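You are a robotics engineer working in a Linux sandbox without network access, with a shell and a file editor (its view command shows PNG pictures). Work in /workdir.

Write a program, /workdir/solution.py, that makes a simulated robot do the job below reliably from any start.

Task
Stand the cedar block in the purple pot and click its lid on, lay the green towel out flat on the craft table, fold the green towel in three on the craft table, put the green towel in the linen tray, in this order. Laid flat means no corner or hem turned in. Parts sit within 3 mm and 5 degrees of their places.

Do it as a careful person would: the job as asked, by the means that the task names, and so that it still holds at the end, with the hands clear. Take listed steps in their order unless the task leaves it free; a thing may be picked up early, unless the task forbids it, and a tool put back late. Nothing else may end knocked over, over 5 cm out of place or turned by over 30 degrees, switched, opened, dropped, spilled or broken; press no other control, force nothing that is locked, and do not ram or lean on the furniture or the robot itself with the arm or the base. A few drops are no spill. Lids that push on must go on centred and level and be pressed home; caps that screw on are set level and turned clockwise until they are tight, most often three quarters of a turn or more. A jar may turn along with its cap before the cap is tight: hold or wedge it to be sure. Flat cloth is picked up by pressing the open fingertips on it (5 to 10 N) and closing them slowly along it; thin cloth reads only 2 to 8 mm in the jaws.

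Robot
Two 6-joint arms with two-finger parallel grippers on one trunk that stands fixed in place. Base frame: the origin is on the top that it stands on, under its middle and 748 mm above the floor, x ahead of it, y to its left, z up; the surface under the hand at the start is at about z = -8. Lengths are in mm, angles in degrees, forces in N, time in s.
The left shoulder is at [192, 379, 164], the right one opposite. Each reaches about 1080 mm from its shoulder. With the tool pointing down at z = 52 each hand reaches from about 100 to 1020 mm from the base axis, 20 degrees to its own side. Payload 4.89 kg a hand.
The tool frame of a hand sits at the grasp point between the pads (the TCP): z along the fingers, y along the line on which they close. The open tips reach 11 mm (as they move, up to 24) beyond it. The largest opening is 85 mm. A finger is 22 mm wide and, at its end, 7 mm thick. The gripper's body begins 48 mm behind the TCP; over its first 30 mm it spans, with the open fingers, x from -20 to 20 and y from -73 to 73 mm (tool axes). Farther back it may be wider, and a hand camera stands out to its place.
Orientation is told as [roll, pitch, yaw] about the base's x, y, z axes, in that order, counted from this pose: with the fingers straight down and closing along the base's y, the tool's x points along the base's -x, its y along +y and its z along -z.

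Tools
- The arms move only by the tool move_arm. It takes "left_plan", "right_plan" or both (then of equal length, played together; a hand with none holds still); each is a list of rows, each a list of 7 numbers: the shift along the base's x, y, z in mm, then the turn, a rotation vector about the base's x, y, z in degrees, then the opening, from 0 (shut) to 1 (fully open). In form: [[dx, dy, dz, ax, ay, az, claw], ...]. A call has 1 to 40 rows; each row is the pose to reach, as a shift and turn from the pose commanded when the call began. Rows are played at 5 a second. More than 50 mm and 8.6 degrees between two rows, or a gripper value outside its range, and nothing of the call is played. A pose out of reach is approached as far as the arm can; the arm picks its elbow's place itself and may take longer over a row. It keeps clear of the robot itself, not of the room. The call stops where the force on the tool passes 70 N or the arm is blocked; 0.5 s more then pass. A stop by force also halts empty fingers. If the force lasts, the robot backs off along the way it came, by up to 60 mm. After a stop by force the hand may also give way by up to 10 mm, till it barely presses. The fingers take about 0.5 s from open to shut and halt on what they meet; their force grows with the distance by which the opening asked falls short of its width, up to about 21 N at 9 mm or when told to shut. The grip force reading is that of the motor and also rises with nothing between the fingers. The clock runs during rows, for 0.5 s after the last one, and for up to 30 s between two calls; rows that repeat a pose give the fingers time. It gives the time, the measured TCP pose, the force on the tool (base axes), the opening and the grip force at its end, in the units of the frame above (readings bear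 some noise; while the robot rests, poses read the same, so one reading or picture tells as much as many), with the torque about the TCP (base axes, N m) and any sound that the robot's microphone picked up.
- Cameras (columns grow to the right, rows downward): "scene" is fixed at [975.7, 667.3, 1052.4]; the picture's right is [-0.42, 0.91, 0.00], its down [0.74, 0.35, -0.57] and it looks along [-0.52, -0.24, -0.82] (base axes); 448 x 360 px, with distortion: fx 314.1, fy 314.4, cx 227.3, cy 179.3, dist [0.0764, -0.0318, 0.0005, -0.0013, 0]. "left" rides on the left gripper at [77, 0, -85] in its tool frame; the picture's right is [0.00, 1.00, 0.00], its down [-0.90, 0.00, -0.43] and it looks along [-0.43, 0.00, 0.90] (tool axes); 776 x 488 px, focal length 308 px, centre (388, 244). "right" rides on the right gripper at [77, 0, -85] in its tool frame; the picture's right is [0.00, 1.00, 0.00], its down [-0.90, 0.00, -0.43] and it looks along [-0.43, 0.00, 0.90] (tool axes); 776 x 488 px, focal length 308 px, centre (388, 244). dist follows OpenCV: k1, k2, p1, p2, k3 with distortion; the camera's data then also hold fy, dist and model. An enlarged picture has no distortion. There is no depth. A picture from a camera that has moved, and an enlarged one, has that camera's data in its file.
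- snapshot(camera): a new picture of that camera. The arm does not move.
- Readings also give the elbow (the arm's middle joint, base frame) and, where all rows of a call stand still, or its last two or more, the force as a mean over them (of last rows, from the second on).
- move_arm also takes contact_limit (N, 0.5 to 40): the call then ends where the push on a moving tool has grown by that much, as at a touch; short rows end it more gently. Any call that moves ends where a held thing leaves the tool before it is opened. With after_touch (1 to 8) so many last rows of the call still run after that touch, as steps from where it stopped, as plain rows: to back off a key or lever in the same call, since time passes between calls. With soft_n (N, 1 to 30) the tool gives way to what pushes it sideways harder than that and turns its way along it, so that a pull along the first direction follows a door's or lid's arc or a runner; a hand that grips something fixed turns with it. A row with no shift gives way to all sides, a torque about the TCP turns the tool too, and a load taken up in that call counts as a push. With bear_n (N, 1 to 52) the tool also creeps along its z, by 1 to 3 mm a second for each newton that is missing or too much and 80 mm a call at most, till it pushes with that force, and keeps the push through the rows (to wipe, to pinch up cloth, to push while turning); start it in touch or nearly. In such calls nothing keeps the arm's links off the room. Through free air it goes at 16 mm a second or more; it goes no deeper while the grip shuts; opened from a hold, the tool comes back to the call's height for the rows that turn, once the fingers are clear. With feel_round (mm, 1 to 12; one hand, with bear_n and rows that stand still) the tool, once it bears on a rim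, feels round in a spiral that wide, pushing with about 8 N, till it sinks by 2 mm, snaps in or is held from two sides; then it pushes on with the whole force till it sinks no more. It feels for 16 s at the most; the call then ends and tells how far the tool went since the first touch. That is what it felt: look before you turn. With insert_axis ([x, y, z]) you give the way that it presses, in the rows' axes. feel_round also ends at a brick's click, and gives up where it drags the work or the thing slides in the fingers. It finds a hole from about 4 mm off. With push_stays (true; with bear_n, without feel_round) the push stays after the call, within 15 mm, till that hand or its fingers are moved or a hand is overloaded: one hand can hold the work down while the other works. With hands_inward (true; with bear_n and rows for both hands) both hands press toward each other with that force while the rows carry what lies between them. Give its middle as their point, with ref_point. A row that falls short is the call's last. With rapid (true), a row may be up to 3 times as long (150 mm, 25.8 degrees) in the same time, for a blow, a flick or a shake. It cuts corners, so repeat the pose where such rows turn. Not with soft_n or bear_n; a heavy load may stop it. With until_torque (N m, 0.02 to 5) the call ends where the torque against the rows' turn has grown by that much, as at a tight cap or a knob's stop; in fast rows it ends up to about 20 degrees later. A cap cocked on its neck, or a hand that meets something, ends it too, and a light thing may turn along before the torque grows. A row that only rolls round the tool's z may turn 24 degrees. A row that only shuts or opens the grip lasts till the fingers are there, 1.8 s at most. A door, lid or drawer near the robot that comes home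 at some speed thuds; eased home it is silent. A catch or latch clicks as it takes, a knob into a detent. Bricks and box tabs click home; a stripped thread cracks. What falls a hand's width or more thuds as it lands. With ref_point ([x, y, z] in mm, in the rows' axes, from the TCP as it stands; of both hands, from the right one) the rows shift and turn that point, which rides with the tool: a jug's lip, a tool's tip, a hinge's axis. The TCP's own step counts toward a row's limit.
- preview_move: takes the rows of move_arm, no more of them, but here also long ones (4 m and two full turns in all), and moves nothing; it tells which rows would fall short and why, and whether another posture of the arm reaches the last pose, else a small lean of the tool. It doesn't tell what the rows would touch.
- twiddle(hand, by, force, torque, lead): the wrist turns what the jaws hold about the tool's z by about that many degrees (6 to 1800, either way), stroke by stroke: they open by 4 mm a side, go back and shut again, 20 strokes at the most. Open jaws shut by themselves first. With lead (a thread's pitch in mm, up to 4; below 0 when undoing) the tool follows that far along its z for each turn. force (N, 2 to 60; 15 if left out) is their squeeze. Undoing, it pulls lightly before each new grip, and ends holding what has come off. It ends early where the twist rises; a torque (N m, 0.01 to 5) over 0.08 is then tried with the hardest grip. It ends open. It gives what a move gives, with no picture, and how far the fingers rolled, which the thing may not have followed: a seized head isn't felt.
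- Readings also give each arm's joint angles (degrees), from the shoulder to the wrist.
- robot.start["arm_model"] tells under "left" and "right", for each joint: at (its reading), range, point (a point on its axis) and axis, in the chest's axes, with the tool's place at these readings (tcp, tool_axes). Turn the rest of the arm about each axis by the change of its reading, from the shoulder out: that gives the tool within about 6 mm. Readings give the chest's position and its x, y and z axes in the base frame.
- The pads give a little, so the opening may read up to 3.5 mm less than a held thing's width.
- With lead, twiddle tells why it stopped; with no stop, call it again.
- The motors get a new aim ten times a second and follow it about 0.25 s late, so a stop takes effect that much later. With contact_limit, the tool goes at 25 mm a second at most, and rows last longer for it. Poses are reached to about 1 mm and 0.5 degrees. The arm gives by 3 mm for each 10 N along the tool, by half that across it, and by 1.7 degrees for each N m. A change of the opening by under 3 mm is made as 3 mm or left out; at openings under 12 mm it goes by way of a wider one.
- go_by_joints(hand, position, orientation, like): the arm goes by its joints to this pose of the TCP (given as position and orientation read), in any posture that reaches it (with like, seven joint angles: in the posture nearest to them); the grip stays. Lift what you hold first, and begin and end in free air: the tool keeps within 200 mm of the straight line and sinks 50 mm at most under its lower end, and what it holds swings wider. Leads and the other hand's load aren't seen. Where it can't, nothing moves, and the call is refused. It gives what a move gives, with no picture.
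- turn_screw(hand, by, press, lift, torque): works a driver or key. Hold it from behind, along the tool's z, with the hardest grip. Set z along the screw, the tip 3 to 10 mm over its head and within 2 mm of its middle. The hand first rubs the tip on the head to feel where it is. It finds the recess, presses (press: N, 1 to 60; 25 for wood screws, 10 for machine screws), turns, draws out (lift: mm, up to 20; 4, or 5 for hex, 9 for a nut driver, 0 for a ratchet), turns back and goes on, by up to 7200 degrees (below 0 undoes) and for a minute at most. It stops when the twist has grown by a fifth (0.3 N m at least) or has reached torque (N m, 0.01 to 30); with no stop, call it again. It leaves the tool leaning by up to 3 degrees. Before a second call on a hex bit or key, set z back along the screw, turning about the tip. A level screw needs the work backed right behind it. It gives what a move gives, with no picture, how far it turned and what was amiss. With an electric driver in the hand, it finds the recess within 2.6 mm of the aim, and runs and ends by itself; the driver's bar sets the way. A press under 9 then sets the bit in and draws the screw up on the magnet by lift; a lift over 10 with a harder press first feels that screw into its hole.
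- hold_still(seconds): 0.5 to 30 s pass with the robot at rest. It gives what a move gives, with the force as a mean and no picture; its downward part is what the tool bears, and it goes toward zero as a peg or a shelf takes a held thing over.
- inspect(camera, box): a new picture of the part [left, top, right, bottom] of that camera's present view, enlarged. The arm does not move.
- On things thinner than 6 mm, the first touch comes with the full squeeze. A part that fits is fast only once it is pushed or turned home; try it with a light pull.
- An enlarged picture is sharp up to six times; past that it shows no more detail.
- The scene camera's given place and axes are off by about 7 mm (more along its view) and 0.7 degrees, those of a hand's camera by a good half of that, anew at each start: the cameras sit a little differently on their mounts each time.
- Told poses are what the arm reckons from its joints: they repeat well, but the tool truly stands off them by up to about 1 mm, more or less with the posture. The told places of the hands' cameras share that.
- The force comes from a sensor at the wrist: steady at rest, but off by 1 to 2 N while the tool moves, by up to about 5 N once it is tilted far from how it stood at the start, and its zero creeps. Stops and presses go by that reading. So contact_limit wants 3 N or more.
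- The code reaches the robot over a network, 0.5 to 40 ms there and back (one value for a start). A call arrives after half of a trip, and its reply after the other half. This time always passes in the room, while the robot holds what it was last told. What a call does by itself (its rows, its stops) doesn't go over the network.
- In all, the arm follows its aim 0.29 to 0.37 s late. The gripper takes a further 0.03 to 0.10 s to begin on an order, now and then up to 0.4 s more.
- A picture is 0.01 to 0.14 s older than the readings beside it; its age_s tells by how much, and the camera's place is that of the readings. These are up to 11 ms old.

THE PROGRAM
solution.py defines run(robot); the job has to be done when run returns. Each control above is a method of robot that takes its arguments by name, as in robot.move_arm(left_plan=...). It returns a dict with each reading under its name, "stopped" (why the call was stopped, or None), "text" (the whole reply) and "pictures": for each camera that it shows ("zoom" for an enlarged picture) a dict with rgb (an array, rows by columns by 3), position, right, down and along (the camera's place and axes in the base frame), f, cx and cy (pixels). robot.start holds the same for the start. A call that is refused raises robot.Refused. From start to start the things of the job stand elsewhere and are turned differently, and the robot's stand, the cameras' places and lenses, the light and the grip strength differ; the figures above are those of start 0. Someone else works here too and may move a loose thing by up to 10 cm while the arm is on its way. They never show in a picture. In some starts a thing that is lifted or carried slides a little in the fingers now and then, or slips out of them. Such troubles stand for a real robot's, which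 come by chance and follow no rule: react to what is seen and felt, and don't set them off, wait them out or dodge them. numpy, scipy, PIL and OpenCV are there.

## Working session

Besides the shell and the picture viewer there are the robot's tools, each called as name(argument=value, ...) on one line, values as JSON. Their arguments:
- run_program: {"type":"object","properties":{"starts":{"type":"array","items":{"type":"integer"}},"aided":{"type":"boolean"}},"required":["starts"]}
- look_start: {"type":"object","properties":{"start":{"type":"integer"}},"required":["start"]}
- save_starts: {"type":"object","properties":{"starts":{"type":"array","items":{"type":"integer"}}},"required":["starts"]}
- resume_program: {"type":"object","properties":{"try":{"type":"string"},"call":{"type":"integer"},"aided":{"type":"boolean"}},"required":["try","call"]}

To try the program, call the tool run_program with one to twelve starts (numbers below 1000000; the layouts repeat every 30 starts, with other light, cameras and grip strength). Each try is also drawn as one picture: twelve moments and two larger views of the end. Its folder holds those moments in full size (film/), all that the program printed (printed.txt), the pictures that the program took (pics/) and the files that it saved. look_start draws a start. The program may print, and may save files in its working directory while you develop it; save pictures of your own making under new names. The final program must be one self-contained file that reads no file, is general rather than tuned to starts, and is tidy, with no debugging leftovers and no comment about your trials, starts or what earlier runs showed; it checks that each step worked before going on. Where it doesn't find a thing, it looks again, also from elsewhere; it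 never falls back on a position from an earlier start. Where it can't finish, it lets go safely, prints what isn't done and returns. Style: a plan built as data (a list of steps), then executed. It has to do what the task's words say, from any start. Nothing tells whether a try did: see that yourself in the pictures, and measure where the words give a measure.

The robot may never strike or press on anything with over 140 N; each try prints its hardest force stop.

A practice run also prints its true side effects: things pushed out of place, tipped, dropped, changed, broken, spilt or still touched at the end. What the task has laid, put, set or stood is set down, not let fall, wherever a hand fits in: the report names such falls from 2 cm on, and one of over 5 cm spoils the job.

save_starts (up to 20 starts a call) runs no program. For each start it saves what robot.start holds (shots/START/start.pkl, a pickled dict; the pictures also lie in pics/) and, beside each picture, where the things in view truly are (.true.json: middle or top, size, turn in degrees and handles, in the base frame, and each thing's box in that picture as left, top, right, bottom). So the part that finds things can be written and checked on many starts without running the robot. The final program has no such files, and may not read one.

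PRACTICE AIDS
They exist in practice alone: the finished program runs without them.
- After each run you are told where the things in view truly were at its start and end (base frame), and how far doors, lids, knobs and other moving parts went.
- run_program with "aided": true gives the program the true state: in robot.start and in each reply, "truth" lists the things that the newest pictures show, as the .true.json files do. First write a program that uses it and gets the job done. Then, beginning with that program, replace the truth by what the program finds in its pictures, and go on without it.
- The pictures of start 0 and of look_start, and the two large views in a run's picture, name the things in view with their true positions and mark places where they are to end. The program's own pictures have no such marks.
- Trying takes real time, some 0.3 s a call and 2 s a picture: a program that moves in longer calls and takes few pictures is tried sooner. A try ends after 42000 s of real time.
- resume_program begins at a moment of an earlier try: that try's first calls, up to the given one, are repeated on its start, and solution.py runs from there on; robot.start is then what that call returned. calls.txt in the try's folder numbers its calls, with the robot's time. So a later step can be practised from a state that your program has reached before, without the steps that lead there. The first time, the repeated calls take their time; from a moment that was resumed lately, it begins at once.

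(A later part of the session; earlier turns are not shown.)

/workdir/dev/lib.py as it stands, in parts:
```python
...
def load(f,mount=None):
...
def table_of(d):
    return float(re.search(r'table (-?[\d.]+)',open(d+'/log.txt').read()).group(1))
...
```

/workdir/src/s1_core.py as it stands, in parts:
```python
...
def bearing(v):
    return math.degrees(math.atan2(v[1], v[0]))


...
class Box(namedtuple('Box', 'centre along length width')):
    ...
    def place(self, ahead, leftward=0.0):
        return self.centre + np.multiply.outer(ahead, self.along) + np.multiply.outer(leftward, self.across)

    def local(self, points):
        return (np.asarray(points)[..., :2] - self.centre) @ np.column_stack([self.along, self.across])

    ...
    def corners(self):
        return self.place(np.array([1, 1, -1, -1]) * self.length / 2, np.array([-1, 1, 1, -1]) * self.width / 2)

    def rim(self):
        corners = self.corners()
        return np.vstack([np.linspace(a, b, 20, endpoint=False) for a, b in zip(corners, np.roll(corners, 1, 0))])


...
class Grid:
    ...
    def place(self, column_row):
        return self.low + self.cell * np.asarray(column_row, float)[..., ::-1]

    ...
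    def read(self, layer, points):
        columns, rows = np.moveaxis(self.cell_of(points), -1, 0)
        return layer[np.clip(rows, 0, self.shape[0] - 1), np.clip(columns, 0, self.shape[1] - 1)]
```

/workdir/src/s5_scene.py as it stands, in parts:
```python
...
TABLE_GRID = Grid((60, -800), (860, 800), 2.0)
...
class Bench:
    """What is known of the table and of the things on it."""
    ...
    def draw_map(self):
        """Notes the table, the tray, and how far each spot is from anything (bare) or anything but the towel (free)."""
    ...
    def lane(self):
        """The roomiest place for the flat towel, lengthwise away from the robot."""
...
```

```bash
cd /workdir && ls runs/017_start158 runs/017_start158/film runs/017_start158/pics | head -120 | tr '\n' ' '; cat runs/017_start158/printed.txt | head -40; cat dev/lib.py dev/lg.sh dev/mont.py; cat runs/017_start130/log.txt | sed -n '/lane/,$p' | cut -c1-250;  cat runs/017_start152/log.txt | sed -n '/lane/,$p' | cut -c1-250
```

```text
runs/017_start158: calls.txt film film.png log.txt pics printed.txt solution.py  runs/017_start158/film: 00_0s.png 01_20s.png 02_41s.png 03_60s.png 04_81s.png 05_100s.png 06_130s.png 07_157s.png 08_189s.png 09_225s.png 10_265s.png 11_306s.png  runs/017_start158/pics: 000_left.json 000_left.png 000_right.json 000_right.png 000_scene.json 000_scene.png 002_left.json 002_left.png 003_right.json 003_right.png 013_right.json 013_right.png 017_right.json 017_right.png 020_right.json 020_right.png 024_right.json 024_right.png 027_right.json 027_right.png 031_right.json 031_right.png 034_right.json 034_right.png 038_right.json 038_right.png 041_right.json 041_right.png 049_right.json 049_right.png 058_right.json 058_right.png 061_right.json 061_right.png 064_right.json 064_right.png 068_right.json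 068_right.png 075_right.json 075_right.png 084_right.json 084_right.png 094_right.json 094_right.png 098_left.json 098_left.png 099_right.json 099_right.png 104_right.json 104_right.png 109_right.json 109_right.png 113_left.json 113_left.png 125_right.json 125_right.png 140_right.json 140_right.png 151_left.json 151_left.png 158_right.json 158_right.png 168_left.json 168_left.png 175_right.json 175_right.png 184_left.json 184_left.png 191_right.json 191_right.png import glob,json,sys,re,os
sys.path.insert(0,'/workdir/dev')
from mont import montage
for f in sorted(glob.glob('/workdir/src/s[0-8]*.py')): exec(open(f).read())
def log(*a): pass
def save(*a): pass
np.set_printoptions(precision=1,suppress=True,linewidth=200)
def load(f,mount=None):
    p=json.load(open(f[:-3]+'json')); p={k:np.array(v) if isinstance(v,list) else v for k,v in p.items()}
    p['rgb']=cv2.imread(f)[:,:,::-1].copy()
    if mount is None:
        mount=np.zeros(6)
        lg=os.path.dirname(f)+'/../log.txt'
        if 'right' in f and os.path.exists(lg):
            m=re.search(r'calib \d \[([^\]]*)\]',open(lg).read())
            if m: mount=np.array(m.group(1).split(),float)
    return View(p,mount)
def table_of(d):
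    return float(re.search(r'table (-?[\d.]+)',open(d+'/log.txt').read()).group(1))
def u8(im): return np.clip(im,0,255).astype(np.uint8)[...,::-1].copy()
# usage: lg.sh dir from-pattern [maxwidth]
sed -n "/$2/,\$p" $1/log.txt | sed -E 's/ t[0-9]+ w[0-9]+ +/ /; s/\.[0-9]*([], )])/\1/g; s/ +/ /g; s/\[ /[/g; s/, /,/g' | uniq -f1 | cut -c1-${3:-170}
import cv2, numpy as np, sys
def montage(ims, cols, labels=None, size=None):
    if size: ims=[cv2.resize(i,size,interpolation=cv2.INTER_AREA if i.shape[1]>size[0] else cv2.INTER_CUBIC) for i in ims]
    h=max(i.shape[0] for i in ims); w=max(i.shape[1] for i in ims)
    rows=(len(ims)+cols-1)//cols
    out=np.zeros((rows*h,cols*w,3),np.uint8)
    for k,i in enumerate(ims):
        if i.ndim==2: i=cv2.cvtColor(i,cv2.COLOR_GRAY2BGR)
        y,x=(k//cols)*h,(k%cols)*w
        out[y:y+i.shape[0],x:x+i.shape[1]]=i
        if labels:
            cv2.putText(out,str(labels[k]),(x+4,y+18),0,0.55,(0,0,0),3); cv2.putText(out,str(labels[k]),(x+4,y+18),0,0.55,(0,255,255),1)
    return out
if __name__=='__main__':
    out=sys.argv[1]; cols=int(sys.argv[2]); w=int(sys.argv[3]); fs=sys.argv[4:]
    ims=[cv2.imread(f) for f in fs]
    ims=[cv2.resize(i,(w,int(i.shape[0]*w/i.shape[1])),interpolation=cv2.INTER_AREA if i.shape[1]>w else cv2.INTER_CUBIC) for i in ims]
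    cv2.imwrite(out,montage(ims,cols,['/'.join(f.split('/')[-3:]).replace('/pics','').replace('.png','') for f in fs]))
#99 t120 w122 lane ([434.  80.], [1. 0.], 500.00, 300.00) tray ([ 340.8 -272.6], [ 1.  -0.1], 366.00, 236.00)
#101 t124 w125 look: unreachable 90.00 -0.25
#102 t124 w125 look: unreachable 90.00 -0.50
#103 t124 w125 look: unreachable 0.00 -0.25
#103 t124 w125    T ((288, 101, -3), (323, 28, -3), (442, 1, 15), (495, 283, 7)) 0.34 73.00
#106 t127 w129 flaw [246.8 152.1 167.8 286.8 318.6 268.5] 40.75 0.33
#106 t127 w129 state 332.16 0 (([343.6  20.5], 106.56), ([444.8   2. ], 86.56), ([495.9 286.2], 93.42), ([256.9 190.1], 136.31))
#110 t133 w134 corner left [496.9 282.6] -128.64 95.74
#110 t133 w134    T ((288, 101, -3), (323, 28, -3), (442, 1, 15), (495, 283, 7)) 0.34 73.00
#113 t140 w146 pinch {left: (3.90, [473.1 251.5  -2.8])}
#119 t157 w199 corner right [203.  100.5] 32.56 99.41
#119 t157 w199    T ((433, 88, -2), (203, 99, 1), (653, 35, -3), (684, 80, 201)) 0.38 201.00
#120 t159 w204    REACH right hand out of reach, approached as far as the arm can: row 3 (row 3: the arm would meet the other arm; short by 11.0 mm and 6.0 degrees)
#120 t159 w204 TROUBLE lay_flat a pose was out of reach
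#122 t159 w205    T ((433, 88, -2), (203, 99, 1), (653, 35, -3), (684, 80, 201)) 0.38 201.00
#124 t161 w212    REACH right hand out of reach, approached as far as the arm can: row 1 (row 1: the arm would meet the other arm; short by 25.0 mm and 0.0 degrees)
#124 t161 w212 END {cedar block: ([0. 0. 7.], 0), vented lid: ([ 0.  1. 17.], 0)}
#124 t161 w212    T ((433, 88, -2), (203, 99, 1), (653, 35, -3), (684, 80, 201)) 0.38 201.00
#112 t111 w145 lane ([386.   0.], [1. 0.], 500.00, 300.00) tray ([ 400.7 -343.5], [ 1.  -0.1], 366.00, 236.00)
#116 t120 w153    T ((156, 5, 2), (194, -70, 2), (210, -65, 21), (327, 194, 35)) 0.26 68.00
#116 t120 w153 flaw [186.6 142.5 256.9 169.1 204.5 316.4] 42.01 0.26
#116 t120 w153 state 378.57 0 (([161.1 -71.1], 99.93), ([237.8 -80. ], 132.92), ([329.6 196.2], 69.52))
#120 t127 w159 corner left [334.1 194.6] -114.03 74.58
#120 t127 w159    T ((156, 5, 2), (194, -70, 2), (210, -65, 21), (327, 194, 35)) 0.26 68.00
#123 t135 w179 pinch {left: (7.60, [318.7 158.6   5. ])}
#129 t152 w242 corner right [218.   10.5] 22.18 101.76
#129 t152 w242    T ((414, -15, 2), (217, 9, 5), (482, 27, 13), (674, -3, 200)) 0.40 200.00
#132 t160 w272 pinch {right: (6.10, [252.5  25.3   1.4])}
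#134 t169 w306 stretch True 568.16
#142 t182 w366 corner right [ 625.2 -116.6] 108.22 94.47
#142 t182 w366    T ((349, -64, 5), (221, 111, 8), (625, -118, 2), (732, 93, 55)) 0.56 55.00
#145 t190 w397 pinch {right: (4.00, [615.4 -82.2   2.1])}
#148 t199 w439 stretch True 252.70
#150 t210 w494 laid 246.70
#151 t210 w495    T ((218, 177, 2), (172, -115, 2), (616, -125, 17), (623, 121, 31)) 0.89 31.00
#157 t220 w511    T ((218, 177, 2), (172, -115, 2), (628, -133, 4), (660, 133, 2)) 0.93 18.00
#157 t220 w511 flaw [267.2 300.9 461.9 469.2 527.1 562.6] 15.02 0.89
#157 t220 w511 state 56.00 1 (([ 158. -114.], 86.92), ([ 627. -130.], 103.00), ([662.6 134.8], 86.47), ([203.2 183.5], 97.17))
#160 t230 w535       moved moth guard pot [221. 323.  18.] [216. 289.  18.] 0
#160 t230 w535       moved cedar block [221. 324.  24.] [216. 289.  24.] 0
#160 t230 w535       moved vented lid [221. 323.  35.] [216. 289.  36.] 0
#160 t230 w535       moved little grey board [210. 312.   5.] [204. 274.   5.] 0
#160 t230 w535 pinch {left: (10.40, [211.4 147.9   7. ]), right: (7.20, [176.5 -81.    3.7])}
#161 t231 w544       moved moth guard pot [216. 289.  18.] [214. 287.  44.] 13
#161 t231 w544       moved cedar block [216. 289.  24.] [214. 289.  50.] 13
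#161 t231 w544       moved vented lid [216. 289.  36.] [214. 291.  61.] 13
#161 t231 w544       moved little grey board [204. 274.   5.] [202. 269.  34.] 13
#162 t237 w571       moved moth guard pot [214. 287.  44.] [234. 338.  18.] 0
#162 t237 w571       moved cedar block [214. 289.  50.] [237. 333.  24.] 0
#162 t237 w571       moved vented lid [214. 291.  61.] [234. 338.  36.] 0
#162 t237 w571 TROUBLE lay_flat the towel slipped from the fingers
#164 t237 w573    T ((537, -114, 277), (500, -119, 529), (454, -81, 104), (611, -131, 2)) 0.13 548.00
#166 t240 w581 END {cedar block: ([ 3. -5.  6.], 0), vented lid: ([ 0.  0. 18.], 0)}
#166 t240 w581    T ((503, -132, 6), (464, -117, 73), (384, -139, 8), (609, -100, 4)) 0.20 80.00
```

View /workdir/start0/pics/000_scene.png

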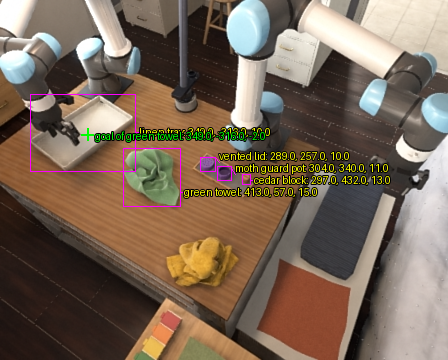

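```bash
cd /workdir && sh dev/lg.sh runs/017_start151 lane; tail -5 runs/017_start151/calls.txt | cut -c1-300; ls runs/017_start151/pics | grep png | tail -6; python3 dev/mont.py view/a.png 3 520 $(ls runs/017_start151/pics/*.png | tail -5) runs/017_start151/film/11*
```

```text
#96 lane ([426 -130],[1 0],500,300) tray ([358 -488],[1 -0],366,236)
#100 T ((299,-121,2),(334,-194,2),(333,-149,73),(502,46,29)) 0 82.00
#100 flaw [65 55 277 290 308 270] 100 0.22
#100 state 312 0 (([300 -186],118),([349 -201 ],118),([505 43],75),([268 -38],134))
#104 corner left [502 44] -157 82.18
#104 T ((299,-121,2),(334,-194,2),(333,-149,73),(502,46,29)) 0 82.00
#107 pinch {left: (13,[467 29 2])}
#110 STOP stopped in row 5 (left hand): the held thing left the tool; the commanded pose is now the measured one
#110 TROUBLE lay_flat what was held slipped from the fingers
#112 T ((297,-59,14),(168,-154,2),(246,-249,6),(287,-223,25)) 0 70.00
#114 END {cedar block: ([0 -1 6],1),vented lid: ([-1 1 17],0)}
#114 T ((297,-59,14),(168,-154,2),(246,-249,5),(287,-223,26)) 0 70.00
110 168.0 s move_arm
111 168.0 s snapshot
112 168.0 s snapshot
113 169.1 s move_arm
114 170.1 s move_arm
114_left.png
115_right.png
120_right.png
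125_left.png
134_right.png
135_left.png
```

View /workdir/view/a.png

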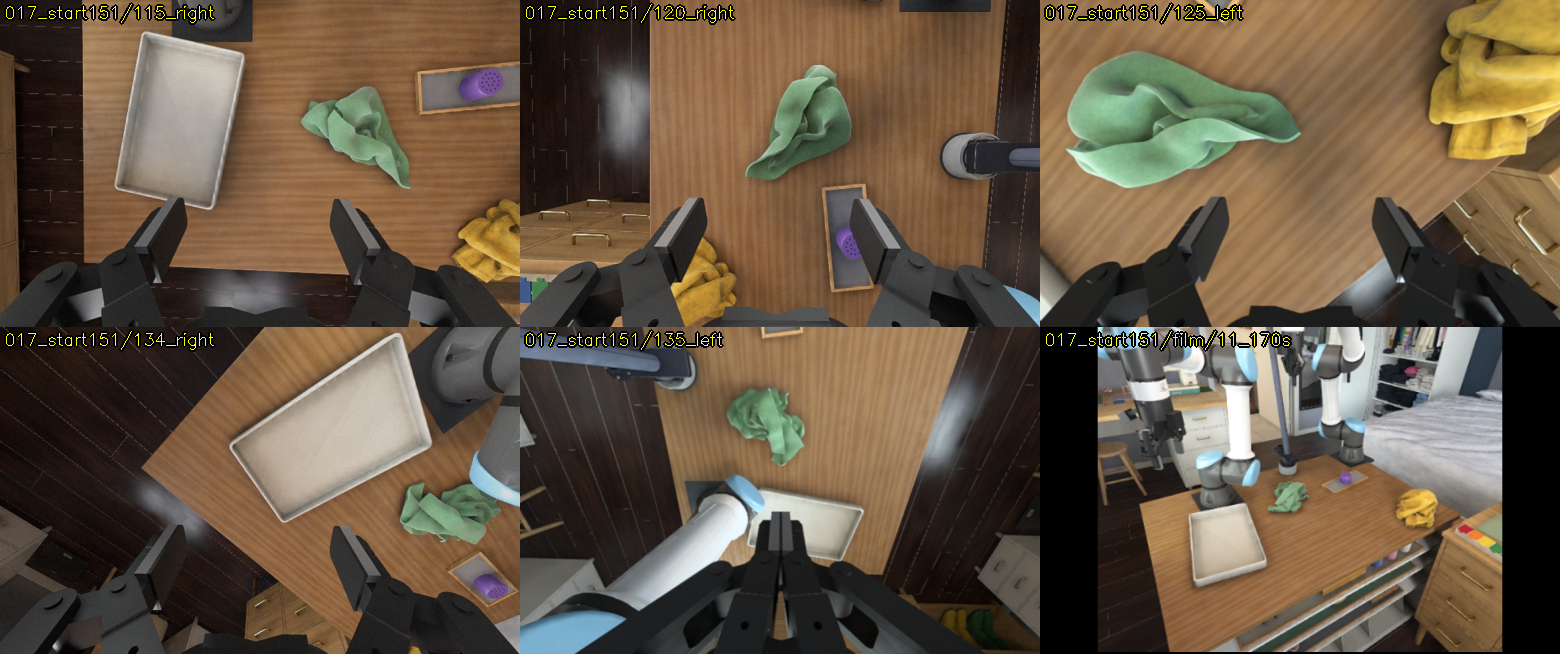

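```bash
cd /workdir && ls shots | tr '\n' ' '; ls shots/0 shots/0/pics; python3 - <<'E'
import json
t=json.load(open('shots/0/pics/000_scene.true.json'))
for x in (t if isinstance(t,list) else t.get('things',t)): print(str(x)[:420])
E
cat dev/t4.py
```

```text
0 1 10 11 12 13 14 15 16 17 18 19 2 20 21 22 23 24 25 26 27 28 29 3 4 5 6 7 8 9 shots/0:
pics
start.pkl

shots/0/pics:
000_left.json
000_left.png
000_left.true.json
000_right.json
000_right.png
000_right.true.json
000_scene.json
000_scene.png
000_scene.true.json
{'name': 'moth guard pot', 'centre': [304.0, 340.0, 11.0], 'size': [58.0, 58.0, 26.0], 'yaw': -100.0, 'tilt': 0, 'foot_top_z': [-2.0, 24.0], 'box': [217, 166, 231, 180]}
{'name': 'cedar block', 'centre': [297.0, 432.0, 13.0], 'size': [30.0, 30.0, 30.0], 'yaw': 81.0, 'tilt': 0, 'foot_top_z': [-2.0, 28.0], 'box': [242, 174, 250, 184]}
{'name': 'vented lid', 'centre': [289.0, 257.0, 10.0], 'size': [58.0, 58.0, 23.0], 'yaw': -100.0, 'tilt': 0, 'foot_top_z': [-2.0, 21.0], 'box': [200, 157, 215, 171]}
{'name': 'green towel', 'centre': [413.0, 57.0, 15.0], 'corners': [[513.0, 234.0, 5.0], [317.0, 98.0, 4.0], [408.0, -65.0, 3.0], [530.0, 129.0, 16.0]], 'top_z': 65.0, 'own_corners': [[349.0, 11.0, -5.0], [403.0, -55.0, -5.0], [434.0, -18.0, -1.0], [513.0, 234.0, 5.0]], 'lies_open': 0.28, 'box': [123, 148, 180, 206]}
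{'name': 'linen', 'top': [349.0, -316.0, -2.0], 'size': [224.0, 354.0], 'yaw': -104.0}
{'name': 'linen tray', 'centre': [349.0, -316.0, 10.0], 'size': [236.0, 366.0, 35.0], 'yaw': -104.0, 'tilt': 0, 'foot_top_z': [-8.0, 27.0], 'box': [30, 94, 135, 171]}
exec(open('dev/lib.py').read())
import time
ims=[];lab=[]
for d in sorted(glob.glob(sys.argv[1])):
    b=Bench(None); b.table=table_of(d); g=TABLE_GRID
    b.views={'left':load(d+'/pics/002_left.png'),'right':load(d+'/pics/003_right.png')}
    t=time.time(); b.draw_map(); L=b.lane(); t=time.time()-t
    im,seen=b.mosaic(b.table); im=im*np.where(b.free>0,1,0.6)[...,None]*np.where(seen,1,0.3)[...,None]; im=u8(im)
    for bx,c in((b.top,(0,0,255)),(b.tray,(255,0,0)),(L,(0,255,255))): cv2.polylines(im,[g.cell_of(bx.corners()).copy()],True,c,2)
    o,whole=find_towel(b.views.values(),g,b.table)
    cv2.polylines(im,[g.cell_of(o.points).copy()],True,(255,0,255),1)
    for c in o.corners: cv2.line(im,tuple(map(int,g.cell_of(c.place))),tuple(map(int,g.cell_of(c.place+30*c.inward))),(0,0,255),2)
    print(d[-3:],f'{t:.1f}',b.tray.centre,round(b.tray.length),round(b.tray.width),L.centre,round(bearing(L.along)),[round(c.angle) for c in o.corners],len(o.ends()))
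    ims.append(im); lab.append(d[-3:])
cv2.imwrite('view/a.png',montage(ims,3,lab,(600,300)))
```

```bash
cd /workdir && python3 - <<'E'
exec(open('dev/lib.py').read())
for d in sorted(glob.glob('runs/016_*')):
    b=Bench(None); b.table=table_of(d); g=TABLE_GRID
    b.views={'left':load(d+'/pics/002_left.png'),'right':load(d+'/pics/003_right.png')}
    b.draw_map(); L=b.lane()
    print(d[-3:],L.centre,round(bearing(L.along)),'room',g.read(b.free,L.rim()).min().round(),'ends',g.read(b.free,L.place(0,-150)).round(),g.read(b.free,L.place(0,150)).round(),'edge',round(b.top.length/2-b.top.local(L.corners())[:,0].max()),round(bearing(b.top.along)))
import json
for s in range(30):
    for f in glob.glob(f'shots/{s}/pics/*.true.json'):
        t=json.load(open(f))
        for x in (t if isinstance(t,list) else t.get('things',t)):
            if 'board' in x['name']: print(s,x); raise SystemExit
E
```

```text
130 [434.  80.] 0 room 62.0 ends 81.0 155.0 edge 62 -1
137 [426.  90.] 0 room 65.0 ends 71.0 143.0 edge 51 -4
151 [ 426. -130.] 0 room 50.0 ends 102.0 133.0 edge 48 -1
152 [386.   0.] 0 room 49.0 ends 68.0 164.0 edge 18 -1
153 [418. -10.] 0 room 50.0 ends 68.0 119.0 edge 47 2
154 [426.   0.] 0 room 41.0 ends 69.0 105.0 edge 55 -1
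155 [434. -80.] 0 room 63.0 ends 70.0 111.0 edge 65 -2
156 [426.  20.] 4 room 54.0 ends 63.0 139.0 edge 39 4
157 [410. -40.] 0 room 63.0 ends 94.0 118.0 edge 43 -7
158 [418. -50.] 0 room 65.0 ends 69.0 118.0 edge 47 -6
159 [410. -50.] 0 room 52.0 ends 103.0 111.0 edge 40 -4
161 [418. -70.] 0 room 49.0 ends 77.0 107.0 edge 52 -5
4 {'name': 'little grey board', 'centre': [292.0, 305.0, 0.0], 'size': [250.0, 100.0, 11.0], 'yaw': -88.0, 'tilt': 0, 'foot_top_z': [-6.0, 5.0], 'box': [257, 167, 313, 220]}
```

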